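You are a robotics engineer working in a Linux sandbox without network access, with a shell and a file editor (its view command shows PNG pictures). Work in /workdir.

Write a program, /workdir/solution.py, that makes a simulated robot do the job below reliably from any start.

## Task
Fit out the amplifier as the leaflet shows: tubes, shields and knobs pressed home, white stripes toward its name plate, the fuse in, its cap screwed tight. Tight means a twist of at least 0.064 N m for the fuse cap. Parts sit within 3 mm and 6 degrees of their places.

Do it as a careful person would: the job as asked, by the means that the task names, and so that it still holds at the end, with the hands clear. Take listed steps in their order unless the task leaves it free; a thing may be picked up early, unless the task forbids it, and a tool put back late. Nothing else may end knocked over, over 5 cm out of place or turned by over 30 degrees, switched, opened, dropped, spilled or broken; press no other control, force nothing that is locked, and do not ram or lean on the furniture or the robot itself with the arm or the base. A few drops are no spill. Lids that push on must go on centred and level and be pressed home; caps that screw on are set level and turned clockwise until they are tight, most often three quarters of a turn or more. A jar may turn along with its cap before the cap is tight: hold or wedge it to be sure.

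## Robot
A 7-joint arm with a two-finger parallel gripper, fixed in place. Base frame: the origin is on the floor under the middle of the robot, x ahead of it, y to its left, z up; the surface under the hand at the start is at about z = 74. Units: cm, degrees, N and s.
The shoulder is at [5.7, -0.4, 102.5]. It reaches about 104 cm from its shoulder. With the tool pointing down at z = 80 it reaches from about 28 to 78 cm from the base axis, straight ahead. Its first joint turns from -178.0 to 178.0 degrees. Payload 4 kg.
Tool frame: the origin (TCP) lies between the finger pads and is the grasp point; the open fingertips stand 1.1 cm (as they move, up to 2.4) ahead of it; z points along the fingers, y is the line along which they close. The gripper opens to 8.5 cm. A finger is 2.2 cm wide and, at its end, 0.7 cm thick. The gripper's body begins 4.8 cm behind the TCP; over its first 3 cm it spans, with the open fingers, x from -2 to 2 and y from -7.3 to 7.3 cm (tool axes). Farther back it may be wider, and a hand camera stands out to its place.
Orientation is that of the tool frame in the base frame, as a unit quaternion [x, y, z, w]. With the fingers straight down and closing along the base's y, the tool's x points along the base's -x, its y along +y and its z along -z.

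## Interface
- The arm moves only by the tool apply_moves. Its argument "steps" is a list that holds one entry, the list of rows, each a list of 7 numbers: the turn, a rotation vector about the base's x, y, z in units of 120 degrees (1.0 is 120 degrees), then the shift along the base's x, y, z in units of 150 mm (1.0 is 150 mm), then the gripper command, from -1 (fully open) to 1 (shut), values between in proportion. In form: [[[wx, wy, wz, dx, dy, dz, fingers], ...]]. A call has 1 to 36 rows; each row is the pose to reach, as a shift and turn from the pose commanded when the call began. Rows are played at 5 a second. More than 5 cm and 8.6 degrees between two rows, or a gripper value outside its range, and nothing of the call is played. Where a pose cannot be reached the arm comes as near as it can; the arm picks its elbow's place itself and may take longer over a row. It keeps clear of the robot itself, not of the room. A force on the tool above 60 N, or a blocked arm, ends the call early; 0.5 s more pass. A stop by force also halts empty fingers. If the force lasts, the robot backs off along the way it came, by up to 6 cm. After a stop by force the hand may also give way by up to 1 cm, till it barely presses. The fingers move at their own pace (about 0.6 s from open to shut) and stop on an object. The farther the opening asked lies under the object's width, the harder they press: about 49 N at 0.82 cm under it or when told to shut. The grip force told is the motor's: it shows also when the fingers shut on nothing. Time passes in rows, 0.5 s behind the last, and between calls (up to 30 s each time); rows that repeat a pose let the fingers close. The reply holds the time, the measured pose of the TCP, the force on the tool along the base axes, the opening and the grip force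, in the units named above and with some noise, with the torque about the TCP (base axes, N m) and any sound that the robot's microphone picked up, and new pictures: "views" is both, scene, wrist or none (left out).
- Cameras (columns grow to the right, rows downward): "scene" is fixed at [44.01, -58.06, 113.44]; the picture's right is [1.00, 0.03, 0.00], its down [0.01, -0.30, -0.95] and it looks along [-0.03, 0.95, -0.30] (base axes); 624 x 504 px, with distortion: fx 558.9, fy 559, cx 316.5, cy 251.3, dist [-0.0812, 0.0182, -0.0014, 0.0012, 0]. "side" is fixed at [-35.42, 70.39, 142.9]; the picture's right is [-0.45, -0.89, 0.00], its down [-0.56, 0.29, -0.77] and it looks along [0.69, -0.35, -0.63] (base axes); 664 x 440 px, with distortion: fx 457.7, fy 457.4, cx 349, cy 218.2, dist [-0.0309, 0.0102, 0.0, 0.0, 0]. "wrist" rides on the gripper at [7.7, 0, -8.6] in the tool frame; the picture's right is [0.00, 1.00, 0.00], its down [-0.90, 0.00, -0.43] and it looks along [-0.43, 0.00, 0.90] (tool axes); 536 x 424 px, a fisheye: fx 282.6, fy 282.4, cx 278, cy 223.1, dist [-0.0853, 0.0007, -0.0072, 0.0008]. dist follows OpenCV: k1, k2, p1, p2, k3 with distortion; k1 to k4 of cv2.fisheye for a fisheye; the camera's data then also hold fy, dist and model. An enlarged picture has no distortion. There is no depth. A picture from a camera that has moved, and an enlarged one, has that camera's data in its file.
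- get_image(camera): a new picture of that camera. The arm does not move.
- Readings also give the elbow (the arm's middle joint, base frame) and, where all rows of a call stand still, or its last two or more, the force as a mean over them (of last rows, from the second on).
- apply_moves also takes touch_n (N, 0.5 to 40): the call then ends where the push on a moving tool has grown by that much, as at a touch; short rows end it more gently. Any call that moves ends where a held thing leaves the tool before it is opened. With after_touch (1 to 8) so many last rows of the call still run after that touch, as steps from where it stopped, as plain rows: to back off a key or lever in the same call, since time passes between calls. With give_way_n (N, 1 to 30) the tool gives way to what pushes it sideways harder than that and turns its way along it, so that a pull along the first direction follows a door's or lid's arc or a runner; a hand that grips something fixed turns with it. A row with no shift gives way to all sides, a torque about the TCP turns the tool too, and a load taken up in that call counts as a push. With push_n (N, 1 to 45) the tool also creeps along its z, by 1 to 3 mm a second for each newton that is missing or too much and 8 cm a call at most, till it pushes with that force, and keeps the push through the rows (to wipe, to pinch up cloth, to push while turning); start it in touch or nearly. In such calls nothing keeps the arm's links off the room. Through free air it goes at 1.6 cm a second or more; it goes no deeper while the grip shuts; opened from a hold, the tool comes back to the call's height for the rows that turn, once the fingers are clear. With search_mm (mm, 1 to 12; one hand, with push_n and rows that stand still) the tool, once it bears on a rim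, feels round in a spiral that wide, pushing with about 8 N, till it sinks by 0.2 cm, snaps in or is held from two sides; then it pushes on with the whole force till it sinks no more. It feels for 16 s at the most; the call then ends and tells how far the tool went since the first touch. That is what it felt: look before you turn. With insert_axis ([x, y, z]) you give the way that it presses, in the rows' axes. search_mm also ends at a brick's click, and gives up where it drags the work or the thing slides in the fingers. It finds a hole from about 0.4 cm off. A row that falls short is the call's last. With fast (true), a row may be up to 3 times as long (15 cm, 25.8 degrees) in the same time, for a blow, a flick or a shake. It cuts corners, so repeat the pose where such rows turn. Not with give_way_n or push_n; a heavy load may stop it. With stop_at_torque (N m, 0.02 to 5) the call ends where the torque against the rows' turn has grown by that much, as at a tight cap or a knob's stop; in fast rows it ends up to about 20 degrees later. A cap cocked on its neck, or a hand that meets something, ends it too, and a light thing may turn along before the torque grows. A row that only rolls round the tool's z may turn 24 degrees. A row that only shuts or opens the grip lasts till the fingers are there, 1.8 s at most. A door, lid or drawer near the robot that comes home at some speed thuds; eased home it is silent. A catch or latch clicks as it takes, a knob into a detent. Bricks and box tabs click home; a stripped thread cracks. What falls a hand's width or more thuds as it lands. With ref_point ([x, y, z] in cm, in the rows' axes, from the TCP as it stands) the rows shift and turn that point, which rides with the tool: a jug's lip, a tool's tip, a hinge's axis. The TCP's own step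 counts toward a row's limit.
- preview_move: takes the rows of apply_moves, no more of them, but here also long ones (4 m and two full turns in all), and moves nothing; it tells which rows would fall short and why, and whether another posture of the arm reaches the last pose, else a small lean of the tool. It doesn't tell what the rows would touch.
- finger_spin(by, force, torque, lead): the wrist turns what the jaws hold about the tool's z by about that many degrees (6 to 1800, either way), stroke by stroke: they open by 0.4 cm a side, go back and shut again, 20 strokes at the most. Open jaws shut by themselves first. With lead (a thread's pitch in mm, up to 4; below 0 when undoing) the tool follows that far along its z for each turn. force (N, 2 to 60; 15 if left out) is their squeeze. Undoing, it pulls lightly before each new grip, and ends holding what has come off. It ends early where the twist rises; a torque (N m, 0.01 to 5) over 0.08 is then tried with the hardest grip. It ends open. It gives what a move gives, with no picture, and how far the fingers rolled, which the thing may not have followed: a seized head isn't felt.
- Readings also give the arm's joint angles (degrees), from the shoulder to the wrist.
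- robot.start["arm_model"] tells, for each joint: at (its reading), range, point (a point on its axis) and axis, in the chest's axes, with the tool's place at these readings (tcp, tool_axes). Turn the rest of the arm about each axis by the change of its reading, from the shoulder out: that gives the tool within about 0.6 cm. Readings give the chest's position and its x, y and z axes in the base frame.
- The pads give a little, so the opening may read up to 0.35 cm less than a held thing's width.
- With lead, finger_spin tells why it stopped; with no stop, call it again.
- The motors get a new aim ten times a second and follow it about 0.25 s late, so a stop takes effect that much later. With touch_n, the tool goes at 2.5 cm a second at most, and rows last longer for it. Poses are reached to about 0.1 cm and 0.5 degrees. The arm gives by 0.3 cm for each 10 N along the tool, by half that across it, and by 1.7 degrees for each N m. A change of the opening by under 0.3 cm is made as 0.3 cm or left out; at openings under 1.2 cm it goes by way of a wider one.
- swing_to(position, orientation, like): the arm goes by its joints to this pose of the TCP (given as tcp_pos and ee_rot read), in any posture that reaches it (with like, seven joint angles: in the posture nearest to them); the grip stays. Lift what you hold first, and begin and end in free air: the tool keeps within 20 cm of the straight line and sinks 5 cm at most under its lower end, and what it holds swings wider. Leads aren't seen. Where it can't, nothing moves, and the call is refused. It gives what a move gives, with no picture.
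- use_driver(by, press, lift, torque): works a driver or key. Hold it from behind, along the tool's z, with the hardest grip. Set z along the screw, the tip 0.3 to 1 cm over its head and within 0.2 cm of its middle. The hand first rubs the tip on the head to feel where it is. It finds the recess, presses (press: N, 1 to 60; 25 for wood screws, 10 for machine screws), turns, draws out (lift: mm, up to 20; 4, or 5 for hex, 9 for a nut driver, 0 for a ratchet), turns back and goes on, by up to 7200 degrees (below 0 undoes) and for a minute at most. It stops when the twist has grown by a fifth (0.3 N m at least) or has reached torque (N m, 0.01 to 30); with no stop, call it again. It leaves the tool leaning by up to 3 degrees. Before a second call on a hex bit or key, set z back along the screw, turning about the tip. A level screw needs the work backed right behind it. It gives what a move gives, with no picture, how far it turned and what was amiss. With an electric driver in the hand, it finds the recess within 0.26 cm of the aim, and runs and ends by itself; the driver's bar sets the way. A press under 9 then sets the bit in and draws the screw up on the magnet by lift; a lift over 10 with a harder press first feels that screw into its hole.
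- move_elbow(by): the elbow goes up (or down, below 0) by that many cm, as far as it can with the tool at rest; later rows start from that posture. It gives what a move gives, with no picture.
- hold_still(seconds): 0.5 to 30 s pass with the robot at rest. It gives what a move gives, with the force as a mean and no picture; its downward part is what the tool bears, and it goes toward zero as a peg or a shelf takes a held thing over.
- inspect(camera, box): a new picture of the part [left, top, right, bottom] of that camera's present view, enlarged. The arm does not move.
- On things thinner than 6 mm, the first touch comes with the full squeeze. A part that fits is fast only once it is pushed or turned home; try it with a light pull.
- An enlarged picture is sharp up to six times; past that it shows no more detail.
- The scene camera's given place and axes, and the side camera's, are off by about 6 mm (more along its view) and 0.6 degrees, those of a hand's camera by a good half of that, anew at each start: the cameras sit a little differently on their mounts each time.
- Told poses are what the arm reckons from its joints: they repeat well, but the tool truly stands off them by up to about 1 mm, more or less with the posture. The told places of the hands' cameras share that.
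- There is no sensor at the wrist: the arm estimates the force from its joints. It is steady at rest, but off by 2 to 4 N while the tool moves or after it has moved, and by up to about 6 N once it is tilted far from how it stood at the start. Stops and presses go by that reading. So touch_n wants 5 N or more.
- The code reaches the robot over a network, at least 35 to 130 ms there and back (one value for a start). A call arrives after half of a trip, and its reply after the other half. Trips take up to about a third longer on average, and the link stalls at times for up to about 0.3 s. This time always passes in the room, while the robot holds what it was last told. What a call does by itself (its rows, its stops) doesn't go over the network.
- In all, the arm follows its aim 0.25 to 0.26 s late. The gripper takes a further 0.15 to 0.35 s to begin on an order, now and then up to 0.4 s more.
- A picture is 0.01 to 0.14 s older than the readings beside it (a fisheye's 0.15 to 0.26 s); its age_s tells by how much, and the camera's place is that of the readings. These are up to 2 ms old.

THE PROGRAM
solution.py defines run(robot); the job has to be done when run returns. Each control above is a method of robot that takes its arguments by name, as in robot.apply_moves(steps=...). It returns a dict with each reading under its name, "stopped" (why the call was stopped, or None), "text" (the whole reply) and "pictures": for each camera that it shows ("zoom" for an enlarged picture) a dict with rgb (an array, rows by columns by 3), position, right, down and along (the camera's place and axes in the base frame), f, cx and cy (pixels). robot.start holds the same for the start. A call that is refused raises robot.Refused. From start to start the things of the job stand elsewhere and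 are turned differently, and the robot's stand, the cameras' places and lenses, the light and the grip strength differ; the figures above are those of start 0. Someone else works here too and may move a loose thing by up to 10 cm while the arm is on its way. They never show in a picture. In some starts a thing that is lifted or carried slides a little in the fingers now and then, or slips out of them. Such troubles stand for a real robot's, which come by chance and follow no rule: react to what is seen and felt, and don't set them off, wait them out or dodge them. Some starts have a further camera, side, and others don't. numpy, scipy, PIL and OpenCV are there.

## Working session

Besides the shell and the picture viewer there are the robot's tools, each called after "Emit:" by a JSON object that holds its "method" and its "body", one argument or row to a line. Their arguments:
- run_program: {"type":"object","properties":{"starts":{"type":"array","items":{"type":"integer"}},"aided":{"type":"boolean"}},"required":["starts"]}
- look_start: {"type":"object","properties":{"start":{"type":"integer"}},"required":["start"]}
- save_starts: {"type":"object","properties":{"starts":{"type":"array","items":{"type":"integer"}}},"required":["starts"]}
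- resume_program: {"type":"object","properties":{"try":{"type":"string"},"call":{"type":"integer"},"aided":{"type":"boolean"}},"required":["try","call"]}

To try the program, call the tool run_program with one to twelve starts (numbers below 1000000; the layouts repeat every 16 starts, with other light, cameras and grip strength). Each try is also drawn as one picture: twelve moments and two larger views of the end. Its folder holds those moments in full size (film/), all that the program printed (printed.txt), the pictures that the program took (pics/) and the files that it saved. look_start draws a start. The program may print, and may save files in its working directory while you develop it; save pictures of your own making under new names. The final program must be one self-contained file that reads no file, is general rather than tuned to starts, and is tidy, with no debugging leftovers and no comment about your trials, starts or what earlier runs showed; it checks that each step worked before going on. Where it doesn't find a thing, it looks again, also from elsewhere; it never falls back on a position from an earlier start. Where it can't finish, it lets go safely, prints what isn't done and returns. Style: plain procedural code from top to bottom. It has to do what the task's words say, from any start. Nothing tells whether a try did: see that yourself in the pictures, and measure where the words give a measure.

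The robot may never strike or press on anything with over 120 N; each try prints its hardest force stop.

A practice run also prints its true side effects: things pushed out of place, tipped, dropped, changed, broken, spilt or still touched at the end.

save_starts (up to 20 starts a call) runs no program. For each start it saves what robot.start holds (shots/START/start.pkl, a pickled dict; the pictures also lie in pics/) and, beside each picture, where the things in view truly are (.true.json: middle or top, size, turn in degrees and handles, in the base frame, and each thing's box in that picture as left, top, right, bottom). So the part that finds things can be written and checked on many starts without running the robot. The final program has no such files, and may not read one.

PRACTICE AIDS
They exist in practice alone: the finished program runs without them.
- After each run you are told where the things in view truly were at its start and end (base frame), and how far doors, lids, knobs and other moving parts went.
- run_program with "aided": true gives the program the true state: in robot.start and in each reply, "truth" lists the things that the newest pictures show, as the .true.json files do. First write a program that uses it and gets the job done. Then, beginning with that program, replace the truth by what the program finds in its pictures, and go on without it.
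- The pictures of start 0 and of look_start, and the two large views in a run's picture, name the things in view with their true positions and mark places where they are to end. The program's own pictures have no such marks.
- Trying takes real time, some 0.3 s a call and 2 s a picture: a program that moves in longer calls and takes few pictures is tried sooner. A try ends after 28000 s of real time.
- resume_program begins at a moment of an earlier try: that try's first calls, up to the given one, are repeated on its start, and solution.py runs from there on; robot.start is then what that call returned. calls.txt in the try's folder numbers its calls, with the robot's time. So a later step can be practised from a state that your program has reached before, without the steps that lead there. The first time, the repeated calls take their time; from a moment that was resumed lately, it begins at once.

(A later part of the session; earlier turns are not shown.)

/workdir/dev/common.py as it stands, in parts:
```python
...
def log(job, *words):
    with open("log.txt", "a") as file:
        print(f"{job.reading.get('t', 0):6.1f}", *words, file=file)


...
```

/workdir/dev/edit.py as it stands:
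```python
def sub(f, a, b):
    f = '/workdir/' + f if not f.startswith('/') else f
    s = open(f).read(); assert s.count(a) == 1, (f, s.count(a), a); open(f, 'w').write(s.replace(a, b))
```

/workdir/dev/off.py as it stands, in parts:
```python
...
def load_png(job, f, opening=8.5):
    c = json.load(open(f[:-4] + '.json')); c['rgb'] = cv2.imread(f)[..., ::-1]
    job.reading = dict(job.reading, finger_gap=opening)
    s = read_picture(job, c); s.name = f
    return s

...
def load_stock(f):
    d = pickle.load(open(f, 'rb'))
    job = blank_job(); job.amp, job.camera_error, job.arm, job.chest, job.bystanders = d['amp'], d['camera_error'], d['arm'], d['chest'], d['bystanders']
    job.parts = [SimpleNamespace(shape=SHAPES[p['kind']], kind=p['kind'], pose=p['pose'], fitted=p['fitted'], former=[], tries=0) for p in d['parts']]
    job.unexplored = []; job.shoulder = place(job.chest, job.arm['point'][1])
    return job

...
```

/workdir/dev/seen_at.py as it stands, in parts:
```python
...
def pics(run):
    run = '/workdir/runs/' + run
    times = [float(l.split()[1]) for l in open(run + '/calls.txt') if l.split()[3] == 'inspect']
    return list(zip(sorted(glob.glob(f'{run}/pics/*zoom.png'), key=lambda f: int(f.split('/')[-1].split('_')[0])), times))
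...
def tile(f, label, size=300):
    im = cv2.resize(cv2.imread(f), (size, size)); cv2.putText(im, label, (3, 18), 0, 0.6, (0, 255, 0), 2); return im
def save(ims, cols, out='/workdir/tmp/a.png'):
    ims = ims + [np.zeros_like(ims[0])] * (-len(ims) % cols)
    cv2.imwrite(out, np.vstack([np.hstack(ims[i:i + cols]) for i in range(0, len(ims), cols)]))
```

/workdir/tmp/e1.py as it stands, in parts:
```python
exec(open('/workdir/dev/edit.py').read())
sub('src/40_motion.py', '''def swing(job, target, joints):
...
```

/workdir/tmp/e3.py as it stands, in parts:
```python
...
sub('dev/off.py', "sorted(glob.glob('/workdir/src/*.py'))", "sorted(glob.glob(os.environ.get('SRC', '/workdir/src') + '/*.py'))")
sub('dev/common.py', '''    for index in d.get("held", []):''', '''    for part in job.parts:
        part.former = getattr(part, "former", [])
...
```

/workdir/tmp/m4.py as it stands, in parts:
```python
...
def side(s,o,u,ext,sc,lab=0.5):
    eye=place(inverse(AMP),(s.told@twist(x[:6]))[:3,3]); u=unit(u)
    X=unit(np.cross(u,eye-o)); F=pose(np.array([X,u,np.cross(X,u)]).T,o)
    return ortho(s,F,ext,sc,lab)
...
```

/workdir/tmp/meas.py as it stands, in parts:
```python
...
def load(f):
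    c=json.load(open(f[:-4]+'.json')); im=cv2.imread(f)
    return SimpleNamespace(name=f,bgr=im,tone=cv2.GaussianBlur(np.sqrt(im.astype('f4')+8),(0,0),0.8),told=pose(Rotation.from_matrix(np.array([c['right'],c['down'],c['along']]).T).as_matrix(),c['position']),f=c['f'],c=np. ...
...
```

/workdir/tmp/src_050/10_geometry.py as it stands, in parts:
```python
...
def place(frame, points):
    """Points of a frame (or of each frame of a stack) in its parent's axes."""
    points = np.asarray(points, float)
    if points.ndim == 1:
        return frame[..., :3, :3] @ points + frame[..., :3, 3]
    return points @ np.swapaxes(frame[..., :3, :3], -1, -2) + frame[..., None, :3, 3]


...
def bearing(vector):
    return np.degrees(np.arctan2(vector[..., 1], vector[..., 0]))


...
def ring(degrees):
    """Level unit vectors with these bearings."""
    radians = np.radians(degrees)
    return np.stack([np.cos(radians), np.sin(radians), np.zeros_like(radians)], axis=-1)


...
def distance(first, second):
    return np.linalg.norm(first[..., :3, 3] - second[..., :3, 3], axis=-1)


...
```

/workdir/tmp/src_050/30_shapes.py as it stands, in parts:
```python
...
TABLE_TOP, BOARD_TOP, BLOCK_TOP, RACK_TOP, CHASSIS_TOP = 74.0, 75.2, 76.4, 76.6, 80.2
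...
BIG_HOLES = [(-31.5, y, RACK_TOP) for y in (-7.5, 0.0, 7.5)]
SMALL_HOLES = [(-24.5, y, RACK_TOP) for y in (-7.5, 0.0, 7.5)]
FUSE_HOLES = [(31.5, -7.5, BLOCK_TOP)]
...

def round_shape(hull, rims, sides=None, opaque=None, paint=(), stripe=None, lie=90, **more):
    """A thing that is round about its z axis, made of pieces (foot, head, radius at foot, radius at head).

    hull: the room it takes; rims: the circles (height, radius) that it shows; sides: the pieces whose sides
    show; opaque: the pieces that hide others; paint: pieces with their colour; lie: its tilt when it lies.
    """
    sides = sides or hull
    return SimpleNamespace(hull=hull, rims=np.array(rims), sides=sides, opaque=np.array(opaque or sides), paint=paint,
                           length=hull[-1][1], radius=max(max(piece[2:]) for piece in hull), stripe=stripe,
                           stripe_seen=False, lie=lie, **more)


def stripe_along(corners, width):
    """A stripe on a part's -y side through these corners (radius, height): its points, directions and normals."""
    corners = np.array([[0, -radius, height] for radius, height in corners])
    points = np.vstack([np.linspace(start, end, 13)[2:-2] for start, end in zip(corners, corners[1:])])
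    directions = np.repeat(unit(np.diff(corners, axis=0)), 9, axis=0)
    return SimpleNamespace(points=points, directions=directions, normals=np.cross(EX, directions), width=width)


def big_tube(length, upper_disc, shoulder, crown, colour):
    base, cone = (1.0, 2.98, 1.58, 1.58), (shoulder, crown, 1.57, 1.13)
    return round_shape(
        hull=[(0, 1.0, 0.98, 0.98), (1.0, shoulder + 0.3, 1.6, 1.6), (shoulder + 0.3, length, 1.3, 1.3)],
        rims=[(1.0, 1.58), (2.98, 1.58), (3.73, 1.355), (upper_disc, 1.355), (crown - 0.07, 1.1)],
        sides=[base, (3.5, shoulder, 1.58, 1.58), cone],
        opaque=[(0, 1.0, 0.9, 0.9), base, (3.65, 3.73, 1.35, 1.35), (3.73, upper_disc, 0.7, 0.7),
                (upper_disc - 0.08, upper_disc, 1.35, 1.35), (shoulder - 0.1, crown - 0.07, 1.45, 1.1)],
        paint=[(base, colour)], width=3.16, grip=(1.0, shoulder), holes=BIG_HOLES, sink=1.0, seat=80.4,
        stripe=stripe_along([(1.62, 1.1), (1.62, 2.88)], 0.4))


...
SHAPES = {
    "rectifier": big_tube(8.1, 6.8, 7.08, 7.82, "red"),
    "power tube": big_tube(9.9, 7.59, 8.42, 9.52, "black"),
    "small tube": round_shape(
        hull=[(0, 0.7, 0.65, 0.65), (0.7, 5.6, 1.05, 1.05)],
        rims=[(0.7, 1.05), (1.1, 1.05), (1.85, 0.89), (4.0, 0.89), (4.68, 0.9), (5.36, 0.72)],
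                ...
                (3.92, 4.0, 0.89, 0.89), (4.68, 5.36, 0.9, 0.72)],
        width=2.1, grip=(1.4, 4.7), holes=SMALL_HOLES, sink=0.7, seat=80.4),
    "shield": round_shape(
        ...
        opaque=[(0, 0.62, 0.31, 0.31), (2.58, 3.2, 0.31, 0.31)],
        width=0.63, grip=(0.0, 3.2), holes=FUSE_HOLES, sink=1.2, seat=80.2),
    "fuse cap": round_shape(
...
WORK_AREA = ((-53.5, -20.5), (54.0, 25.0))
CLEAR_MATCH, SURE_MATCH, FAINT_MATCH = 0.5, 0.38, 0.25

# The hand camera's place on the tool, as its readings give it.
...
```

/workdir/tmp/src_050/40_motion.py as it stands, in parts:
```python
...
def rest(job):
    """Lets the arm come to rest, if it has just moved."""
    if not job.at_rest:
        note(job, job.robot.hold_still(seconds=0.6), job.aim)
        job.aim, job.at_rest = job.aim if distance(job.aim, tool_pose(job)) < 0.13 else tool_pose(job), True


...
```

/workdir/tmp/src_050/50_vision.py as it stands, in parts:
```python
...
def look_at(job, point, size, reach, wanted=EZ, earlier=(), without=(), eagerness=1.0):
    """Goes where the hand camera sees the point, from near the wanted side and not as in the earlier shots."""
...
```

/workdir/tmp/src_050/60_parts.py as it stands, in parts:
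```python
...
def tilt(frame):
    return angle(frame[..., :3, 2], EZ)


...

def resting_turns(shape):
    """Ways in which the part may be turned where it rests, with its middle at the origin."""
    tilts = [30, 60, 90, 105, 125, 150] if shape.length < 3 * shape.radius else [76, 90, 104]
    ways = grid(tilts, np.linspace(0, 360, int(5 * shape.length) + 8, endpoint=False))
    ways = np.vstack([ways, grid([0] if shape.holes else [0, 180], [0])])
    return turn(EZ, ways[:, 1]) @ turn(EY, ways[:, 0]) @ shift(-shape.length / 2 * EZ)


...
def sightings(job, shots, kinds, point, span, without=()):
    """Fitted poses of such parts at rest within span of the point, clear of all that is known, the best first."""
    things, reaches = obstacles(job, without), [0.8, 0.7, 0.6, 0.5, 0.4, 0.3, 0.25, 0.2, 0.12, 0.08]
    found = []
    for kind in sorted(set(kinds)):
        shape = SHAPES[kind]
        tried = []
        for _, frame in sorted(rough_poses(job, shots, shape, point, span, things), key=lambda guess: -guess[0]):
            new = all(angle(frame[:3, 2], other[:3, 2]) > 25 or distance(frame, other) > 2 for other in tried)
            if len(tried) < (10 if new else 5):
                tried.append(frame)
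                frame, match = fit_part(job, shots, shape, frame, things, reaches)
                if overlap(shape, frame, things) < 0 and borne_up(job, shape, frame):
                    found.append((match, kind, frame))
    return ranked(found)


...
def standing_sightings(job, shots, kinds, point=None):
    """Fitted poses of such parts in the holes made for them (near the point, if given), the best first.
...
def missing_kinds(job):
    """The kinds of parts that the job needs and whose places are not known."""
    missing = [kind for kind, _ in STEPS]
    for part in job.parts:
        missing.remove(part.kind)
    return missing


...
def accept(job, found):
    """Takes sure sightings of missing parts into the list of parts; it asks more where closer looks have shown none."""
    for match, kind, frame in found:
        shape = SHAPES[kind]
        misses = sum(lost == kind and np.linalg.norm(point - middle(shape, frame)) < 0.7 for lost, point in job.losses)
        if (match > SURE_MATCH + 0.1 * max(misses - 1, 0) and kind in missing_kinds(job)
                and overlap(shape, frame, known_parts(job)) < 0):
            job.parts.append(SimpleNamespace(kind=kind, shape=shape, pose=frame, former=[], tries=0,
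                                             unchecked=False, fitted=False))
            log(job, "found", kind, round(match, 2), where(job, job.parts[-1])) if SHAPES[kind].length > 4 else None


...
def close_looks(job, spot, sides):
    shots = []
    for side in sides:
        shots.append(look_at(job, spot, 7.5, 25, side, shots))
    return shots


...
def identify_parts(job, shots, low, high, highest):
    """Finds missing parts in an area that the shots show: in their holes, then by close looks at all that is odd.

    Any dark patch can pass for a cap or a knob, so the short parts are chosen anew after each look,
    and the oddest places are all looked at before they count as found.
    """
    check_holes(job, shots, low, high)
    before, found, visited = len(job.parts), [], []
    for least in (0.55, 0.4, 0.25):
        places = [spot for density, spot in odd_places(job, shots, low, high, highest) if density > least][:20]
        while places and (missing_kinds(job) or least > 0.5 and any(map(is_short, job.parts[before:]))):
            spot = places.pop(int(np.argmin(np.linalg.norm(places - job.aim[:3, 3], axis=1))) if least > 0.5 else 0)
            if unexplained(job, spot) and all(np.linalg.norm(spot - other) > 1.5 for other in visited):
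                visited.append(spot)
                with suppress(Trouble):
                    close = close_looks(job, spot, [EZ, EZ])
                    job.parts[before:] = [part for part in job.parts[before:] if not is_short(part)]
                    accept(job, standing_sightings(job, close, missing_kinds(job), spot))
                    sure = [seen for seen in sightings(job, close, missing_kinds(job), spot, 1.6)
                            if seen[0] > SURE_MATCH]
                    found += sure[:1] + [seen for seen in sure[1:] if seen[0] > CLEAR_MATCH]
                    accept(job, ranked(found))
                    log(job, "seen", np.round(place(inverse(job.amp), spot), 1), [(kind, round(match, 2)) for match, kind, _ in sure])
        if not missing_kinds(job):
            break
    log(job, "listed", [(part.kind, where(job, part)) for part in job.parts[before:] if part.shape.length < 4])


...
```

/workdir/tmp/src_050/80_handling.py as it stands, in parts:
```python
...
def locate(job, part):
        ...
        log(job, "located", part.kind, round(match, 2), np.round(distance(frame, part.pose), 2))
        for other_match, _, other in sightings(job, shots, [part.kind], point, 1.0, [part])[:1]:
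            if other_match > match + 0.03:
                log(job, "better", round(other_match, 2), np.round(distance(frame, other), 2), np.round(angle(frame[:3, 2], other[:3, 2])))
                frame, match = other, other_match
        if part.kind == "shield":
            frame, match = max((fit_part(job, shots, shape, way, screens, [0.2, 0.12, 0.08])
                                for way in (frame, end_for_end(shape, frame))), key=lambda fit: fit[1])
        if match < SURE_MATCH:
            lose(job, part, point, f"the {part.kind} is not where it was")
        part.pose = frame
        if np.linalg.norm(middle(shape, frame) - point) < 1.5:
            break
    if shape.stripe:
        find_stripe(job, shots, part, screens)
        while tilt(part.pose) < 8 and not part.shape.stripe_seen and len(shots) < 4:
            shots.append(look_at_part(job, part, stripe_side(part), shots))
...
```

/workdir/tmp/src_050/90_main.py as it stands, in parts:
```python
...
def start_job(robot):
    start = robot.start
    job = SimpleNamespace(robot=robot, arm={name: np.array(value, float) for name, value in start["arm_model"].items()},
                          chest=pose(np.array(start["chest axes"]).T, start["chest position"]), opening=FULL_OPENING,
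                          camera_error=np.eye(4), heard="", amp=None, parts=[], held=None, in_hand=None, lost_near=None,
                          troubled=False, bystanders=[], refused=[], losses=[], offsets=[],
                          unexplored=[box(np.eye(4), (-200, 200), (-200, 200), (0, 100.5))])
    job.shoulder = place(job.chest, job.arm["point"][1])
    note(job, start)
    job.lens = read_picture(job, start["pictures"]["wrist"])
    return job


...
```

```bash
cd /workdir && cat src/40_motion.py src/50_vision.py
```

```text
# ---------------------------------------------------------------- moving

def tool_pose(job):
    return pose(Rotation.from_quat(job.reading["ee_rot"]).as_matrix(), job.reading["tcp_pos"])


@contextmanager
def attempt(job):
    """Lets the work go on after a step that fails, and keeps in mind whether it did."""
    try:
        yield
        job.troubled = False
    except (Trouble, job.robot.Refused) as trouble:
        print(f"Setback: {trouble}.")
        log(job, "TROUBLE", trouble)
        job.troubled = True


def lose(job, part, point, message):
    """Strikes the part from the list, to be sought again round the point."""
    job.parts = [other for other in job.parts if other is not part]
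    job.losses.append((part.kind, point))
    job.held, job.lost_near = None, point
    raise Trouble(message)


def note(job, reading, aim=None):
    """Keeps a reading, its sounds, and the arm's aim: where it stands, unless it got to the given one."""
    job.reading, job.at_rest = reading, False
    job.heard += "".join(line for line in reading["text"].splitlines() if line.startswith("heard"))
    tool = tool_pose(job)
    arrived = (aim is not None and not reading["stopped"] and distance(aim, tool) < 0.25
               and np.linalg.norm(turn_between(aim, tool)) < 1.2)
    job.aim = aim if arrived else tool
    log(job, "text", reading["text"].splitlines()[10:]) if job.held and (reading["stopped"] and "as much as" not in reading["stopped"] or "thud" in reading["text"]) else None
    if job.held and reading["finger_gap"] < 0.4 * job.held.shape.width:
        lose(job, job.held, tool[:3, 3], f"the {job.held.kind} slipped out of the fingers")
    return arrived


def rest(job):
    """Lets the arm come to rest, if it has just moved."""
    if not job.at_rest:
        note(job, job.robot.hold_still(seconds=0.6), job.aim)
        job.aim, job.at_rest = job.aim if distance(job.aim, tool_pose(job)) < 0.13 else tool_pose(job), True


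def play(job, poses, opening=None, **options):
    """Moves the tool through the poses, one to a row; tells whether it got to the last."""
    job.opening = job.opening if opening is None else opening
    fingers = float(np.clip(1 - 2 * job.opening / FULL_OPENING, -1, 1))
    while len(poses):
        count = min(36, int(np.argmax(np.append(np.linalg.norm(turn_between(job.aim, poses), axis=1) > 110, True))))
        now, poses = poses[:count], poses[count:]
        turns, shifts = turn_between(job.aim, now) / 120, (now - job.aim)[:, :3, 3] / 15
        rows = np.column_stack([turns, shifts, np.full(count, fingers)])
        reading = job.robot.apply_moves(steps=[rows.tolist()], views="none", **options)
        if not note(job, reading, now[-1]):
            return False
    return True


def glide(job, *targets, step=3.5, **options):
    """Moves the tool along straight lines through the targets."""
    corners = [job.aim, *targets]
    return play(job, np.concatenate([between(first, second, step, 2.2 * step)
                                     for first, second in zip(corners, corners[1:])]), **options)


def set_fingers(job, opening):
    if opening != job.opening:
        play(job, job.aim[None], opening)


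def push(job, force, rows, **options):
    """Pushes straight down with this force for so many rows."""
    play(job, np.array([job.aim] * rows), push_n=force, insert_axis=[0, 0, -1], **options)
    job.aim = tool_pose(job)


def swing(job, target, joints, splits=3):
    """Goes to the target by the arm's joints, in two halves if the whole is refused; tells whether it got there."""
    quaternion = Rotation.from_matrix(target[:3, :3]).as_quat()
    try:
        return note(job, job.robot.swing_to(position=target[:3, 3].tolist(), orientation=quaternion.tolist(),
                                            like=joints.tolist()), target)
    except job.robot.Refused:
        start = np.array(job.reading["joint angles"])
        if np.abs(joints - start).max() < 30:
            return glide(job, target)
        halfway = (start + joints) / 2
        return (splits > 0 and swing(job, arm_chain(job, halfway[None])[0][0], halfway, splits - 1)
                and swing(job, target, joints, splits - 1))


def raised(job, tool, joints, height):
    """The pose that much higher, drawn toward the robot as far as its reach needs, with its joint angles."""
    inward = unit((job.shoulder - tool[:3, 3]) * [1, 1, 0])
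    poses = shift(height * (EZ + np.outer([0, 0.3, 0.6, 1.0], inward))) @ tool
    solved, reached = solve_joints(job, poses, joints)
    return (poses[np.argmax(reached)], solved[np.argmax(reached)]) if reached.any() else (tool, joints)


def plan_way(job, target, joints):
    """The lowest way to the target with room all along it: straight up, across, and straight down.

    Returns the two upper corners and the joint angles to swing to between them (None: go straight), or None.
    """
    things, opening = obstacles(job), job.reading["finger_gap"]
    strays = [box(np.eye(4), (-200, 200), (-200, 200), (0, BOARD_TOP + 2.6))] if distance(job.aim, target) > 4 else []
    start = np.array(job.reading["joint angles"])
    ends = hand_clearance(job, np.array([job.aim, target]), opening, things)
    best = (-np.inf, None)
    for level in sorted({min(job.aim[2, 3], target[2, 3]), max(job.aim[2, 3], target[2, 3]), *range(84, 116, 4)}):
        if level < min(job.aim[2, 3], target[2, 3]):
            continue
        first, first_joints = raised(job, job.aim, start, max(level - job.aim[2, 3], 0))
        last, last_joints = raised(job, target, joints, max(level - target[2, 3], 0))
        change = np.abs(last_joints - first_joints).max()
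        straight = change < 35 and abs(first_joints[2]) < 20
        if straight:
            across = between(first, last, 1.5, 4)
        else:
            across = arm_chain(job, np.linspace(first_joints, last_joints, int(change / 2.5) + 2))[0]
        legs = [between(job.aim, first, 1.0), across, between(last, target, 1.0)]
        wanted = [min(1.0, ends[0] - 0.1), min(1.0, *ends) - 0.1 if straight else 1.8, min(1.0, ends[1] - 0.1)]
        spare = min(hand_clearance(job, leg, opening, things + strays * (leg is across)).min() - room
                    for leg, room in zip(legs, wanted))
        if spare > best[0]:
            best = (spare, (first, last, None if straight else last_joints))
        if spare >= 0:
            break
    return best[1] if best[0] > -0.7 else None


def aloft(job, heading):
    """A pose high over the table, near the robot."""
    return shift(job.shoulder * [1, 1, 0] + 42 * ring(heading) + 108 * EZ) @ turn(EZ, heading + 180) @ FINGERS_DOWN


def climb(job):
    """Takes the hand aloft; if that way seems to have no room, it feels its way up first."""
    target = aloft(job, bearing(job.aim[:3, 3]))
    if plan_way(job, target, postures(job, target[None])[0][0]) is None:
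        glide(job, raised(job, job.aim, np.array(job.reading["joint angles"]), 8)[0], step=0.4, touch_n=8)
    travel(job, target, detour=False)


def failed_before(job, tools):
    """Which of these poses of the tool are, but for their height, much like one that has failed."""
    failed = np.reshape(job.refused, (-1, 1, 4, 4))
    near = np.linalg.norm((tools - failed)[..., :2, 3], axis=-1) < 3
    return np.any(near & (np.sum((tools * failed)[..., :3, :3], axis=(2, 3)) > 2.85), axis=0)


def travel(job, target, detour=True):
    """Takes the tool to the target, clear of all that is known."""
    joints, strain = postures(job, target[None])
    failure = "the hand found no way to a pose"
    for _ in range(3 if np.isfinite(strain[0]) else 0):
        way = plan_way(job, target, joints[0])
        if way is None and detour:
            climb(job)
            way, detour = plan_way(job, target, joints[0]), False
        if way is None:
            break
        first, last, swing_joints = way
        if swing_joints is None:
            arrived = glide(job, *[corner for corner in (first, last)
                                   if min(distance(corner, job.aim), distance(corner, target)) > 0.01], target)
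        else:
            arrived = ((distance(job.aim, first) < 0.01 or glide(job, first)) and swing(job, last, swing_joints)
                       and (distance(last, target) < 0.01 or glide(job, target)))
        if arrived:
            return
        log(job, "short", np.round(distance(job.aim, target), 2), np.round(turn_between(job.aim, target), 1), job.reading["text"].splitlines()[-1])
        if job.reading["stopped"] and "robot's body" not in job.reading["stopped"]:
            failure = f"the arm stopped on its way ({job.reading['stopped']})"
            break
    job.refused.append(target)
    keep(f"noway_{job.reading['t']:06.1f}.pkl", job, reading={k: v for k, v in job.reading.items() if k != "pictures"}, target=target)
    raise Trouble(failure)


# ---------------------------------------------------------------- pictures

def told_pose(job, picture):
    """The hand camera's pose as the picture tells it, less its mean offset from what the tool's readings give."""
    axes = Rotation.from_matrix(np.array([picture[name] for name in ("right", "down", "along")]).T).as_matrix()
    told, expected = pose(axes, picture["position"]), tool_pose(job) @ CAMERA_MOUNT
    job.offsets.append([*(expected - told)[:3, 3], *turn_between(told, expected)])
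    offset = np.mean(job.offsets, axis=0)
    return shift(told[:3, 3] + offset[:3]) @ turn(offset[3:]) @ pose(axes)


def read_picture(job, picture):
    """A picture of the hand camera with its told pose and its edge field."""
    rgb = picture["rgb"].astype(np.float32)
    tone = cv2.GaussianBlur(np.sqrt(rgb + 8), (0, 0), 1.25)
    detail = 1.5 * (tone - cv2.GaussianBlur(tone, (0, 0), 3.0))
    across, down = (cv2.Sobel(detail, cv2.CV_32F, *order, scale=1 / 8) for order in ((1, 0), (0, 1)))
    power = np.sum(across ** 2 + down ** 2, axis=2)
    faint = max(2.4 * np.sqrt(np.percentile(power, 35)), 0.045)
    field = np.dstack([np.sum(across ** 2 - down ** 2, axis=2), 2 * np.sum(across * down, axis=2)])
    return SimpleNamespace(rgb=rgb, tone=tone, faint=faint, fields={0: field / (power + faint ** 2)[..., None]},
                           told=told_pose(job, picture), opening=job.reading["finger_gap"],
                           focus=np.array([picture["f"], picture.get("fy", picture["f"])]),
                           centre=np.array([picture["cx"], picture["cy"]]), fisheye=picture.get("dist"))


def camera_pose(job, shot):
    return shot.told @ job.camera_error


def shot_tool(shot):
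    """Where the tool stood when the picture was taken."""
    return shot.told @ inverse(CAMERA_MOUNT)


def project(shot, points):
    """Pixels of points given in the camera's axes."""
    if shot.fisheye is None:
        return points[..., :2] / np.maximum(points[..., 2:], 0.1) * shot.focus + shot.centre
    slant = np.arctan2(np.linalg.norm(points[..., :2], axis=-1), points[..., 2])
    bent = slant * np.polyval([*shot.fisheye[::-1], 1], slant ** 2)
    return unit(points[..., :2]) * bent[..., None] * shot.focus + shot.centre


def sample(image, pixels):
    """The image's values at these pixels (any array of them); zero outside it."""
    flat = np.ascontiguousarray(pixels, np.float32).reshape(-1, 2)
    padded = np.zeros((len(flat) // 1024 + 1, 1024, 2), np.float32)
    padded.reshape(-1, 2)[:len(flat)] = flat
    values = cv2.remap(image, padded, None, cv2.INTER_LINEAR)
    return values.reshape((-1,) + image.shape[2:])[:len(flat)].reshape(pixels.shape[:-1] + image.shape[2:])


def in_picture(shot, pixels, border=3):
    return np.all((pixels > border) & (pixels < np.array(shot.rgb.shape[1::-1]) - 1 - border), axis=-1)


def snap(job, point, size):
    """An enlarged picture of the hand camera that shows a ball of this radius round the point."""
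    rest(job)
    local = place(inverse(job.aim @ CAMERA_MOUNT @ job.camera_error), point)
    rim = local + size * unit(np.cross(local, ring(np.arange(0, 360, 45))))
    pixels = project(job.lens, rim)
    centre, half = (pixels.max(0) + pixels.min(0)) / 2, np.maximum(np.ptp(pixels, axis=0) / 2, 42)
    limit = np.array(job.lens.rgb.shape[1::-1])
    corners = np.concatenate([np.clip(centre - half, 0, limit - 40), np.clip(centre + half, 40, limit)])
    reply = job.robot.inspect(camera="wrist", box=[int(round(value)) for value in corners])
    watch(job, reply)
    return read_picture(job, reply["pictures"]["zoom"])


def view_candidates(job, point, reach):
    """Tool poses that have the point in the free part of the hand camera's view, and the ways to their cameras."""
    outward = bearing(point - job.shoulder)
    leans = np.vstack([[0, 0], grid(outward + np.arange(0, 360, 60), [16, 32])])
    tools = (turn(ring(leans[:, 0] + 90), -leans[:, 1])[:, None]
             @ turn(EZ, outward + 180 + np.arange(-150, 151, 30)) @ FINGERS_DOWN).reshape(-1, 4, 4)
    tools = np.concatenate([tools, pose(job.aim[:3, :3])[None]])
    sights = unit(np.array([[0, -0.1, 1], [0, -0.45, 1], [-0.38, -0.25, 1], [0.38, -0.25, 1]]))
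    tools, sights = np.repeat(tools, len(sights), axis=0), np.tile(sights, (len(tools), 1))
    cameras = tools @ CAMERA_MOUNT
    ways = -(cameras[:, :3, :3] @ sights[..., None])[..., 0]
    return shift(point + reach * ways - cameras[:, :3, 3]) @ tools, ways


def look_at(job, point, size, reach, wanted=EZ, earlier=(), without=(), eagerness=1.0):
    """Goes where the hand camera sees the point, from near the wanted side and not as in the earlier shots."""
    tools, ways = view_candidates(job, point, reach)
    joints, cost = postures(job, tools)
    cost = cost + eagerness * angle(ways, wanted) / 20 + np.abs(joints - job.reading["joint angles"]).max(axis=1) / 70
    cost += 8 * failed_before(job, tools)
    for shot in earlier:
        cost += np.maximum(34 - angle(ways, shot.told[:3, 3] - point), 0) / 4
    things, screens = obstacles(job), obstacles(job, without)
    probes = point + np.vstack([[0, 0, 0.3], ring(np.arange(0, 360, 60)) * min(0.4 * size, 1.5) + 0.3 * EZ])
    order = np.argsort(cost)[:min(np.isfinite(cost).sum(), 200)]
    cost[order] += [6 * out_of_sight(screens, probes, point + reach * way).mean() for way in ways[order]]
    for index in order[np.argsort(cost[order])]:
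        if (hand_clearance(job, tools[index:index + 1], job.reading["finger_gap"], things)[0] > 2.0
                and plan_way(job, tools[index], joints[index])):
            travel(job, tools[index])
            return snap(job, point, size)
    if reach > 44:
        raise Trouble("no place to look from")
    climb(job)
    return look_at(job, point, size, reach + 6, wanted, earlier, without, eagerness)


# ---------------------------------------------------------------- fitting outlines to pictures

def self_hidden(shape, points, eye):
    """Which points the shape's own opaque pieces hide from the eye, all in the shape's frame."""
    foot, head, lower, upper = shape.opaque.T[:, :, None]
    rays = eye - points
    ends = (np.stack([foot + 0.01, head - 0.01]) - points[:, 2]) / (rays[:, 2] + 1e-9)
    enter, leave = np.maximum(ends.min(axis=0), 0), np.minimum(ends.max(axis=0), 1)
    closest = -np.sum(points[:, :2] * rays[:, :2], axis=1) / (np.sum(rays[:, :2] ** 2, axis=1) + 1e-9)
    spots = points + np.stack([enter, leave, np.clip(closest, enter, leave)])[..., None] * rays
    radius = lower + (upper - lower) * (spots[..., 2] - foot) / (head - foot)
    return np.any((enter < leave) & (np.hypot(spots[..., 0], spots[..., 1]) < radius - 0.02), axis=(0, 1))


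def round_outline(shape, eye, spacing):
    """Points on the edges that a round shape shows to the eye, and the edges' directions there."""
    points, directions = [], []
    for height, radius in shape.rims:
        spokes = ring(np.linspace(0, 360, int(2 * np.pi * radius / spacing) + 4, endpoint=False))
        points.append(spokes * radius + height * EZ)
        directions.append(spokes[:, [1, 0, 2]] * [-1, 1, 0])
    for foot, head, lower, upper in shape.sides:
        taper = (upper - lower) / (head - foot)
        cosine = (lower + taper * (eye[2] - foot)) / max(np.hypot(eye[0], eye[1]), 1e-6)
        if abs(cosine) < 1:
            count = int((head - foot) * np.hypot(*unit(eye - foot * EZ)[:2]) / spacing) + 1
            heights = foot + (np.arange(count)[:, None] + 0.5) / count * (head - foot)
            for spoke in ring(bearing(eye) + np.degrees(np.arccos(cosine)) * np.array([-1, 1])):
                points.append(spoke * (lower + taper * (heights - foot)) + heights * EZ)
                directions.append(np.tile(unit(spoke * taper + EZ), (count, 1)))
    if shape.stripe_seen:
        facing = np.sum(shape.stripe.normals * unit(eye - shape.stripe.points), axis=1) > 0.25
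        points += [shape.stripe.points[facing] + side * shape.stripe.width * EX for side in (-0.5, 0.5)]
        directions += [shape.stripe.directions[facing]] * 2
    points, directions = np.vstack(points), np.vstack(directions)
    shown = ~self_hidden(shape, points, eye)
    return points[shown], directions[shown]


def polygon_outline(corners, spacing):
    """Points along the sides of a closed polygon, and the sides' directions."""
    points, directions = [], []
    for start, end in zip(corners, np.roll(corners, -1, axis=0)):
        count = int(np.linalg.norm(end - start) / spacing) + 1
        points.append(start + (np.arange(count)[:, None] + 0.5) / count * (end - start))
        directions.append(np.tile(unit(end - start), (count, 1)))
    return np.vstack(points), np.vstack(directions)


def in_view(job, shot, points, screens, border=3):
    """Which points of the room lie in the picture, hidden neither by the screens nor by the fingers."""
    camera = camera_pose(job, shot)
    shown = in_picture(shot, project(shot, place(inverse(camera), points)), border)
    if shown.any():
        fingers = hand_boxes(shot.opening, shot_tool(shot))[:9]
        fingers = [(frame, half + 0.1, is_round) for frame, half, is_round in fingers]
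        shown[shown] = ~out_of_sight([*screens, *fingers], points[shown], camera[:3, 3])
    return shown


def drawn(shot, points, directions):
    """Pixels and edge normals of outline points given in the camera's axes."""
    pixels = project(shot, points)
    along = unit(project(shot, points + 0.01 * directions) - pixels)
    return pixels, along[..., ::-1] * [1, -1]


def edge_match(shot, pixels, normals, blur=0):
    """From -1 to 1 for each pixel: how clearly an edge with that normal passes within about blur pixels."""
    if blur not in shot.fields:
        shot.fields[blur] = cv2.GaussianBlur(shot.fields[0], (0, 0), blur)
    field = sample(shot.fields[blur], pixels)
    return field[..., 0] * (normals[..., 0] ** 2 - normals[..., 1] ** 2) + field[..., 1] * 2 * normals.prod(axis=-1)


def nearest_edges(shot, pixels, normals, width):
    """How far along each normal the most likely edge lies, within width pixels, and how clear it is."""
    steps = np.arange(-width - 1, width + 2)
    lines = pixels[:, None] + steps[:, None] * normals[:, None]
    sideways = 1.5 * normals[:, None, ::-1] * [1, -1]
    profile = sum(sample(shot.tone, lines + side * sideways) for side in (-1, 0, 1)) / 3
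    slope = np.linalg.norm(profile[:, 2:] - profile[:, :-2], axis=2) / 2
    before, here, after = slope[:, :-2], slope[:, 1:-1], slope[:, 2:]
    clear = here ** 2 / (here ** 2 + shot.faint ** 2) * (here >= before) * (here >= after)
    clear *= in_picture(shot, lines[:, :1]) & in_picture(shot, lines[:, -1:])
    best = (np.arange(len(pixels)), np.argmax(clear * here ** 0.3 * np.exp(-(steps[2:-2] / width) ** 2), axis=1))
    between_pixels = 0.5 * (before - after)[best] / np.minimum((before + after - 2 * here)[best], -1e-6)
    return steps[2:-2][best[1]] + np.clip(between_pixels, -1, 1), clear[best]


def fit_outline(shots, outline, placing, spread, reaches, first=0.0):
    """Finds the values that lay a model's outline on the pictures' edges.

    placing(values) gives the model's pose in each shot's camera, outline(shot, pose) its visible edge points;
    spread is how far each value is expected to stray from zero, reaches how far to seek edges, round by round.
    """
    spread = np.asarray(spread, float)
    values = np.zeros(len(spread)) + first
    for reach in reaches:
        frames = placing(values)
        nudged = np.array([placing(values + 0.001 * row) for row in np.eye(len(spread))])
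        slopes, gaps, weights = [], [], []
        for index, (shot, frame) in enumerate(zip(shots, frames)):
            points, directions = outline(shot, frame)
            if len(points) < 5:
                continue
            seen = place(frame, points)
            scale = shot.focus[0] / np.median(seen[:, 2])
            pixels, normals = drawn(shot, seen, directions @ frame[:3, :3].T)
            offsets, clear = nearest_edges(shot, pixels, normals, max(3, int(reach * scale)))
            moved = project(shot, place(nudged[:, index], points)) - pixels
            slopes.append(np.sum(moved * normals, axis=2).T / 0.001 / scale)
            gaps.append(offsets / scale)
            weights.append(clear)
        if not slopes:
            break
        slopes, gaps, weights = np.vstack(slopes), np.concatenate(gaps), np.concatenate(weights)
        step = np.zeros(len(spread))
        for tolerance in reach * np.array([1.0, 0.6, 0.4, 0.3, 0.25]):
            trust = weights / (1 + ((gaps - slopes @ step) / tolerance) ** 2) ** 2 / (0.03 + 0.5 * reach) ** 2
            step = np.linalg.solve(slopes.T @ (trust[:, None] * slopes) + np.diag(spread ** -2),
                                   slopes.T @ (trust * gaps) - values / spread ** 2)
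        values = values + step
    return values


def best_slide(shot, outline, frame, span):
    """The shift across the view, up to span each way, that lays the outline best on the picture's edges."""
    points, directions = outline(shot, frame)
    if len(points) < 5:
        return np.zeros(3)
    seen = place(frame, points)
    pixels, normals = drawn(shot, seen, directions @ frame[:3, :3].T)
    scale = shot.focus[0] / np.median(seen[:, 2])
    slides = grid(*[np.linspace(-span, span, 2 * int(span * scale / 3) + 3)] * 2)
    matches = edge_match(shot, pixels + scale * slides[:, None], normals, blur=1.5).mean(axis=1)
    return shot.told[:3, :3] @ np.append(slides[np.argmax(matches)], 0)


def outline_matches(shots, outline, frames):
    """The edge match of each visible outline point, for the model at these poses in the shots' cameras."""
    matches = [np.zeros(0)]
    for shot, frame in zip(shots, frames):
        points, directions = outline(shot, frame)
        if len(points):
            matches.append(edge_match(shot, *drawn(shot, place(frame, points), directions @ frame[:3, :3].T)))
    return np.concatenate(matches)


def visible_outline(job, edges, screens):
    """An outline for fit_outline from edges(eye), without what is hidden or outside the picture."""
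    def outline(shot, frame):
        points, directions = edges(inverse(frame)[:3, 3])
        shown = in_view(job, shot, place(camera_pose(job, shot) @ frame, points), screens)
        return points[shown], directions[shown]
    return outline


def in_cameras(job, shots, frame):
    return np.array([inverse(camera_pose(job, shot)) @ frame for shot in shots])
```

```bash
cd /workdir && cat dev/seen_at.py dev/brief.py; ls runs | sed 's/_start.*//' | uniq -c | tr '\n' ' '; df -h /workdir | tail -1
```

```text
import sys, glob, json, cv2, numpy as np
def pics(run):
    run = '/workdir/runs/' + run
    times = [float(l.split()[1]) for l in open(run + '/calls.txt') if l.split()[3] == 'inspect']
    return list(zip(sorted(glob.glob(f'{run}/pics/*zoom.png'), key=lambda f: int(f.split('/')[-1].split('_')[0])), times))
def aimed(run, point, tol=0.12):
    out = []
    for f, t in pics(run):
        c = json.load(open(f[:-4] + '.json')); v = np.array(point) - c['position']
        l = np.array([np.dot(v, c[k]) for k in ('right', 'down', 'along')])
        u = l[:2] / l[2] * c['f'] + [c['cx'], c['cy']]
        if np.abs(u / 536 - 0.5).max() < tol and c['f'] / l[2] > 45: out.append((f, t))
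    return out
def tile(f, label, size=300):
    im = cv2.resize(cv2.imread(f), (size, size)); cv2.putText(im, label, (3, 18), 0, 0.6, (0, 255, 0), 2); return im
def save(ims, cols, out='/workdir/tmp/a.png'):
    ims = ims + [np.zeros_like(ims[0])] * (-len(ims) % cols)
    cv2.imwrite(out, np.vstack([np.hstack(ims[i:i + cols]) for i in range(0, len(ims), cols)]))
"""python3 dev/brief.py 021 : the lines of the logs that matter"""
import sys, glob, re
for run in sorted(sum((glob.glob(f'/workdir/runs/{a}*') for a in sys.argv[1:]), []), key=lambda r: int(r.split('start')[1])):
    print('##', run.split('/')[-1]); step = ''
    for line in open(run + '/log.txt') if glob.glob(run + '/log.txt') else ():
        w = line.split()
        if '=====' in line: step = ' '.join(w[2:5])
        low = w[1] in ('held', 'located', 'check') and float(next(x for x in w[2:] if re.fullmatch(r'-?[\d.]+', x))) < {'held': 0.22, 'located': 0.42, 'check': 0.3}[w[1]]
        low |= w[1] == 'last' and float(w[3]) < 0.33
        low |= w[1] == 'found' and float(next(x for x in w[2:] if re.fullmatch(r'-?[\d.]+', x))) < 0.42
        if low or re.search(r'TROUBLE|secure|short|search_mm|on top|met |text|thud|crack|slid', line):
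            print(f'[{step}]', re.sub(r'stopped in row \d+: |; the commanded.*| T \[.*?\]', '', line.strip())[:170])
      1 002       1 003       1 004       1 005       1 006       1 007       2 008       4 009      12 010       8 011       8 012       1 013       1 014       1 015       4 016       4 017      12 018       4 019       1 020       8 021      12 022       1 023       1 024       1 025       1 026      10 027      10 028       8 029      10 030      10 031      10 032      10 033       2 034       1 035       1 036       1 037       1 038       1 039       1 040       1 041       1 042       1 043       1 044       1 045      12 046       1 047       4 048       3 049      12 050 /dev/vda        252G  4.7G   77G   6% /
```

```bash
cd /workdir && cat > tmp/k7.py <<'EOF'
exec(open('/workdir/dev/bench.py').read())
sys.path.insert(0,'/workdir/dev'); import seen_at
# false matches of standing parts in holes that are empty (late in the run)
res={}
for run in sorted(sum((glob.glob(f'/workdir/runs/{a}_*') for a in sys.argv[1:]),[])):
    if not os.path.exists(run+'/stock.pkl'): continue
    d=pickle.load(open(run+'/stock.pkl','rb')); job=load_stock(run+'/stock.pkl'); job.offset=np.mean(d['offsets'],axis=0)
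    L=[l.split() for l in open(run+'/log.txt')]
    def when(*w):
        k=[float(x[0]) for x in L if x[1:1+len(w)]==list(w)]
        return k[0] if k else 1e9
    t_tubes=when('=====','shield'); t_fuse=when('=====','fuse','cap')
    job.parts=[]
    for f,t in seen_at.pics(run.split('/')[-1]):
        if t<t_tubes: continue
        c=json.load(open(f[:-4]+'.json'))
        kinds=[]
        for kind,hole in (('fuse',FUSE_HOLES[0]),('small tube',SMALL_HOLES[1]),('rectifier',BIG_HOLES[1]),('power tube',BIG_HOLES[1])):
            if kind=='fuse' and t<t_fuse: continue
            v=place(job.amp,hole)-c['position']; l=np.array([np.dot(v,c[k]) for k in('right','down','along')]); u=l[:2]/l[2]*c['f']+[c['cx'],c['cy']]
            if l[2]>0 and np.abs(u/536-0.5).max()<0.5: kinds.append(kind)
        if kinds:
            s=load_png(job,f)
            for m,k,fr in standing_sightings(job,[s],kinds):
                res.setdefault(k,[]).append((round(float(m),2),run[-7:],round(t)))
for k,v in res.items(): print(k,len(v),sorted(v,reverse=True)[:12],np.percentile([x[0] for x in v],[50,90]))
EOF
timeout 550 python3 tmp/k7.py 050 030 029 028
```

```text
fuse 8 [(0.31, 'tart297', 1164), (-0.03, 'tart298', 1554), (-0.05, 'tart295', 1138), (-0.07, 'tart298', 1573), (-0.1, 'tart290', 1182), (-0.12, 'tart288', 1160), (-0.14, 'tart293', 1856), (-0.15, 'tart292', 1193)] [-0.09  0.07]
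```

```bash
cd /workdir && python3 - <<'EOF'
import sys; sys.path.insert(0,'dev'); import seen_at
ims=[seen_at.tile(f,f'297 {t:.0f}',400) for f,t in seen_at.pics('050_start297') if 1150<t<1175]
seen_at.save(ims,3)
EOF
awk '$1>1140 && $1<1180' runs/050_start297/log.txt | cut -c1-200
```

```text
1144.0 shut 2.24 43.1 [-0.1, 2.3, -0.7] [ 0.08 -0.07  0.04]
1146.4 held 0.67 foot [ 0.   -0.01  0.  ] turn [-0.   0.3 -0. ]
1163.9 held 0.62 foot [-0.   -0.    0.01] turn [-0.  0. -0.]
1167.5 touch [40.65, -13.03, 75.16] F [-0.1, 1.8, 3.2] T [-0.02, 0.03, -0.15] gap 2.24 stop: None []
```

View /workdir/tmp/a.png

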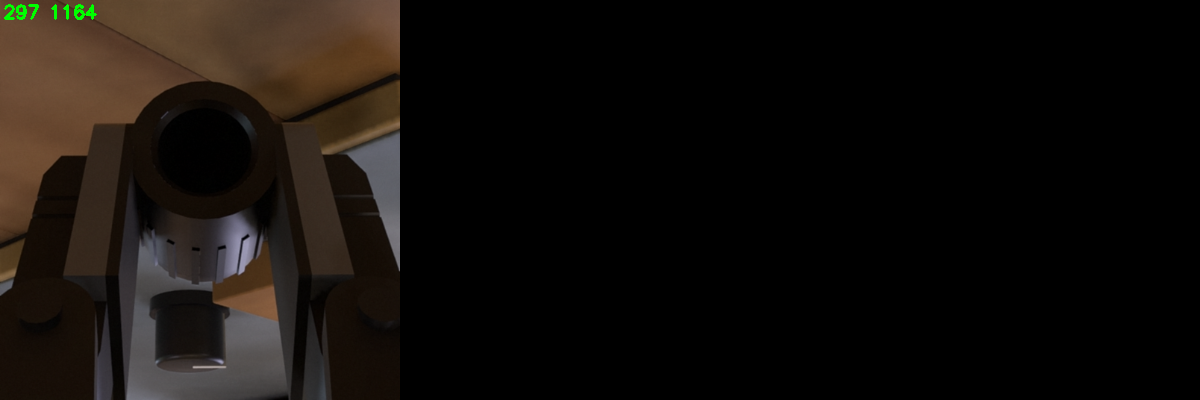

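```bash
cd /workdir && cat > tmp/k8.py <<'EOF'
exec(open('/workdir/dev/bench.py').read())
sys.path.insert(0,'/workdir/dev'); import seen_at
true,false={}, {}
for run in sorted(sum((glob.glob(f'/workdir/runs/{a}_*') for a in sys.argv[1:]),[])):
    if not os.path.exists(run+'/stock.pkl'): continue
    d=pickle.load(open(run+'/stock.pkl','rb')); job=load_stock(run+'/stock.pkl'); job.offset=np.mean(d['offsets'],axis=0)
    parts,job.parts=job.parts,[]
    shots=[]
    for f,t in seen_at.pics(run.split('/')[-1])[:24]:
        c=json.load(open(f[:-4]+'.json'))
        if c['position'][2]>103 and c['f']<800: shots.append(load_png(job,f))
    for m,k,fr in standing_sightings(job,shots,['rectifier','power tube','small tube','fuse']):
        there=[p.kind for p in parts if distance(p.pose,fr)<0.5 and tilt(p.pose)<5]
        if there and k not in there: continue
        (true if there else false).setdefault(k,[]).append((round(float(m),2),run[-3:]))
for k in true: print(k,'true',len(true[k]),sorted(true[k])[:6])
for k in false: print(k,'false',len(false[k]),sorted(false[k],reverse=True)[:6])
EOF
timeout 570 python3 tmp/k8.py 050 028
```

```text
small tube true 27 [(0.4, '291'), (0.4, '293'), (0.41, '288'), (0.41, '293'), (0.43, '288'), (0.45, '289')]
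power tube true 14 [(0.39, '291'), (0.53, '289'), (0.54, '298'), (0.56, '288'), (0.57, '290'), (0.57, '294')]
fuse true 12 [(0.29, '298'), (0.33, '290'), (0.33, '293'), (0.34, '299'), (0.35, '289'), (0.35, '292')]
power tube false 22 [(0.19, '294'), (0.18, '296'), (0.17, '297'), (0.17, '295'), (0.17, '292'), (0.16, '299')]
rectifier false 22 [(0.28, '294'), (0.25, '299'), (0.25, '297'), (0.25, '292'), (0.23, '295'), (0.22, '293')]
```

```bash
cd /workdir && cp -r src tmp/src_050b && python3 - <<'EOF'
exec(open('dev/edit.py').read())
sub('src/30_shapes.py','''def round_shape(hull, rims, sides=None, opaque=None, paint=(), stripe=None, lie=90, **more):''',
'''# How well a part's outline suits a picture, from 0 to 1; glass shows fainter edges than the rest.
CLEAR_MATCH, SURE_MATCH, GLASS_MATCH, FAINT_MATCH = 0.5, 0.38, 0.33, 0.25


def round_shape(hull, rims, sides=None, opaque=None, paint=(), stripe=None, lie=90, sure=SURE_MATCH, **more):''')
sub('src/30_shapes.py','''    show; opaque: the pieces that hide others; paint: pieces with their colour; lie: its tilt when it lies.
''','''    show; opaque: the pieces that hide others; paint: pieces with their colour; lie: its tilt when it lies;
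    sure: the match from which it counts as seen.
''')
sub('src/30_shapes.py','stripe_seen=False, lie=lie, **more)','stripe_seen=False, lie=lie, sure=sure, **more)')
sub('src/30_shapes.py','''        stripe=stripe_along([(1.62, 1.1), (1.62, 2.88)], 0.4))''','''        stripe=stripe_along([(1.62, 1.1), (1.62, 2.88)], 0.4), sure=GLASS_MATCH)''')
sub('src/30_shapes.py','holes=SMALL_HOLES, sink=0.7, seat=80.4),','holes=SMALL_HOLES, sink=0.7, seat=80.4, sure=GLASS_MATCH),')
sub('src/30_shapes.py','holes=FUSE_HOLES, sink=1.2, seat=80.2),','holes=FUSE_HOLES, sink=1.2, seat=80.2, sure=GLASS_MATCH),')
sub('src/30_shapes.py','CLEAR_MATCH, SURE_MATCH, FAINT_MATCH = 0.5, 0.38, 0.25\n','')
sub('src/30_shapes.py','''[(-31.5, -7.5, BLOCK_TOP)]''','''[(-31.5, -7.5, BLOCK_TOP)]''') if False else None
sub('src/60_parts.py','if (match > SURE_MATCH + 0.1','if (match > shape.sure + 0.1')
sub('src/60_parts.py','if seen[0] > SURE_MATCH]','if seen[0] > SHAPES[seen[1]].sure]')
sub('src/80_handling.py','if match < SURE_MATCH:','if match < shape.sure:')
sub('src/60_parts.py','''def resting_turns(shape):
''','''def is_stubby(shape):
    return shape.length < 3 * shape.radius


def resting_turns(shape):
''')
sub('src/60_parts.py','if shape.length < 3 * shape.radius else [76','if is_stubby(shape) else [76')
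sub('src/60_parts.py','''        tried = []
        for _, frame''','''        tried, most = [], 30 if is_stubby(shape) else 10
        for _, frame''')
sub('src/60_parts.py','if len(tried) < (10 if new else 5):','if len(tried) < (most if new else 5):')
sub('src/60_parts.py','''        shots.append(look_at(job, spot, 7.5, 25, side, shots))''','''        shots.append(look_at(job, spot, 7.5, 25, side + job.slant, shots))''')
sub('src/60_parts.py','''    and the oddest places are all looked at before they count as found.
''','''    and the oddest places are all looked at before they count as found. If a part stays missing,
    the next close looks come from another side.
''')
sub('src/60_parts.py','''        if not missing_kinds(job):
            break
''','''        if not missing_kinds(job):
            break
    job.slant = ring(bearing(job.slant) + 135) * (0.35 if missing_kinds(job) else 0)
''')
sub('src/90_main.py','troubled=False, bystanders=[], refused=[], losses=[], offsets=[],','troubled=False, bystanders=[], refused=[], losses=[], offsets=[], slant=np.zeros(3),')
sub('dev/common.py','refused=[], losses=[], offsets','refused=[], losses=[], slant=np.zeros(3), offsets')
EOF
grep -n "def ring" -A6 src/10_geometry.py; grep -n "def bearing" -A4 src/10_geometry.py; sed -n 1,30p src/30_shapes.py; sed -n 95,112p src/30_shapes.py
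```

```text
65:def ring(degrees):
66-    """Level unit vectors with these bearings."""
67-    radians = np.radians(degrees)
68-    return np.stack([np.cos(radians), np.sin(radians), np.zeros_like(radians)], axis=-1)
69-
70-
71-def grid(*ranges):
57:def bearing(vector):
58-    return np.degrees(np.arctan2(vector[..., 1], vector[..., 0]))
59-
60-
61-def wrapped(degrees):
# ---------------------------------------------------------------- the things and their sizes

# The amplifier's frame lies on the floor under the middle of the chassis; the name plate faces its -y.
TABLE_TOP, BOARD_TOP, BLOCK_TOP, RACK_TOP, CHASSIS_TOP = 74.0, 75.2, 76.4, 76.6, 80.2
SURFACES = [((-200, 200), (-200, 200), TABLE_TOP), ((-36, 36), (-14, 14), BOARD_TOP), ((30, 33), (-9, -6), BLOCK_TOP),
            ((-34.5, -22), (-11, 11), RACK_TOP), ((-17, 17), (-10, 10), CHASSIS_TOP)]
FURNITURE = [((-200, -54.5), (-200, -19.8), 89.5), ((-200, -60), (-8, 80), 112)]  # the cabinet and plant by the table
BIG_SOCKETS = [(x, 5.5, 81.4) for x in (-5.2, 0.0, 5.2)]
SMALL_SOCKETS = [(x, -1.8, 81.1) for x in (-5.5, 0.0, 5.5)]
FUSE_HOLDER = (-12.45, -5.0, 82.0)
SHAFTS = [(7.0, -7.2, 81.75), (13.5, -7.2, 81.75)]
BIG_HOLES = [(-31.5, y, RACK_TOP) for y in (-7.5, 0.0, 7.5)]
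SMALL_HOLES = [(-24.5, y, RACK_TOP) for y in (-7.5, 0.0, 7.5)]
FUSE_HOLES = [(31.5, -7.5, BLOCK_TOP)]
LEAFLET_FACE = np.array([[-21, 0, 74.4], [21, 0, 74.4], [21, 15, 100.4], [-21, 15, 100.4]])
BASKET_RIM = np.array([[-12.4, -15.4, 83], [12.4, -15.4, 83], [12.4, 15.4, 83], [-12.4, 15.4, 83]])


# How well a part's outline suits a picture, from 0 to 1; glass shows fainter edges than the rest.
CLEAR_MATCH, SURE_MATCH, GLASS_MATCH, FAINT_MATCH = 0.5, 0.38, 0.33, 0.25


def round_shape(hull, rims, sides=None, opaque=None, paint=(), stripe=None, lie=90, sure=SURE_MATCH, **more):
    """A thing that is round about its z axis, made of pieces (foot, head, radius at foot, radius at head).

    hull: the room it takes; rims: the circles (height, radius) that it shows; sides: the pieces whose sides
    show; opaque: the pieces that hide others; paint: pieces with their colour; lie: its tilt when it lies;
    sure: the match from which it counts as seen.
    """
    sides = sides or hull
FITTINGS = ([(BIG_SOCKET, spot) for spot in BIG_SOCKETS] + [(SMALL_SOCKET, spot) for spot in SMALL_SOCKETS]
            + [(HOLDER, FUSE_HOLDER)] + [(SHAFT, spot) for spot in SHAFTS])

# The leaflet's steps: the kind of part and the fitting that it goes to.
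STEPS = ([("rectifier", FITTINGS[0])] + [("power tube", fitting) for fitting in FITTINGS[1:3]]
         + [(kind, fitting) for kind in ("small tube", "shield") for fitting in FITTINGS[3:6]]
         + [("fuse", FITTINGS[6]), ("fuse cap", FITTINGS[6])] + [("knob", fitting) for fitting in FITTINGS[7:]])
CAP_TRAVEL, CAP_PITCH, CAP_TORQUE = 0.45, 1.5, 0.15  # cm of thread, mm a turn, N m
DOWN = 0.48  # a part that stands higher than this over its seat is stuck on a rim
WORK_AREA = ((-53.5, -20.5), (54.0, 25.0))

# The hand camera's place on the tool, as its readings give it.
CAMERA_MOUNT = pose(np.array([[0, 1, 0], [-0.9026, 0, -0.4305], [-0.4305, 0, 0.9026]]).T, (7.7, 0, -8.63))
FULL_OPENING = 8.5
```

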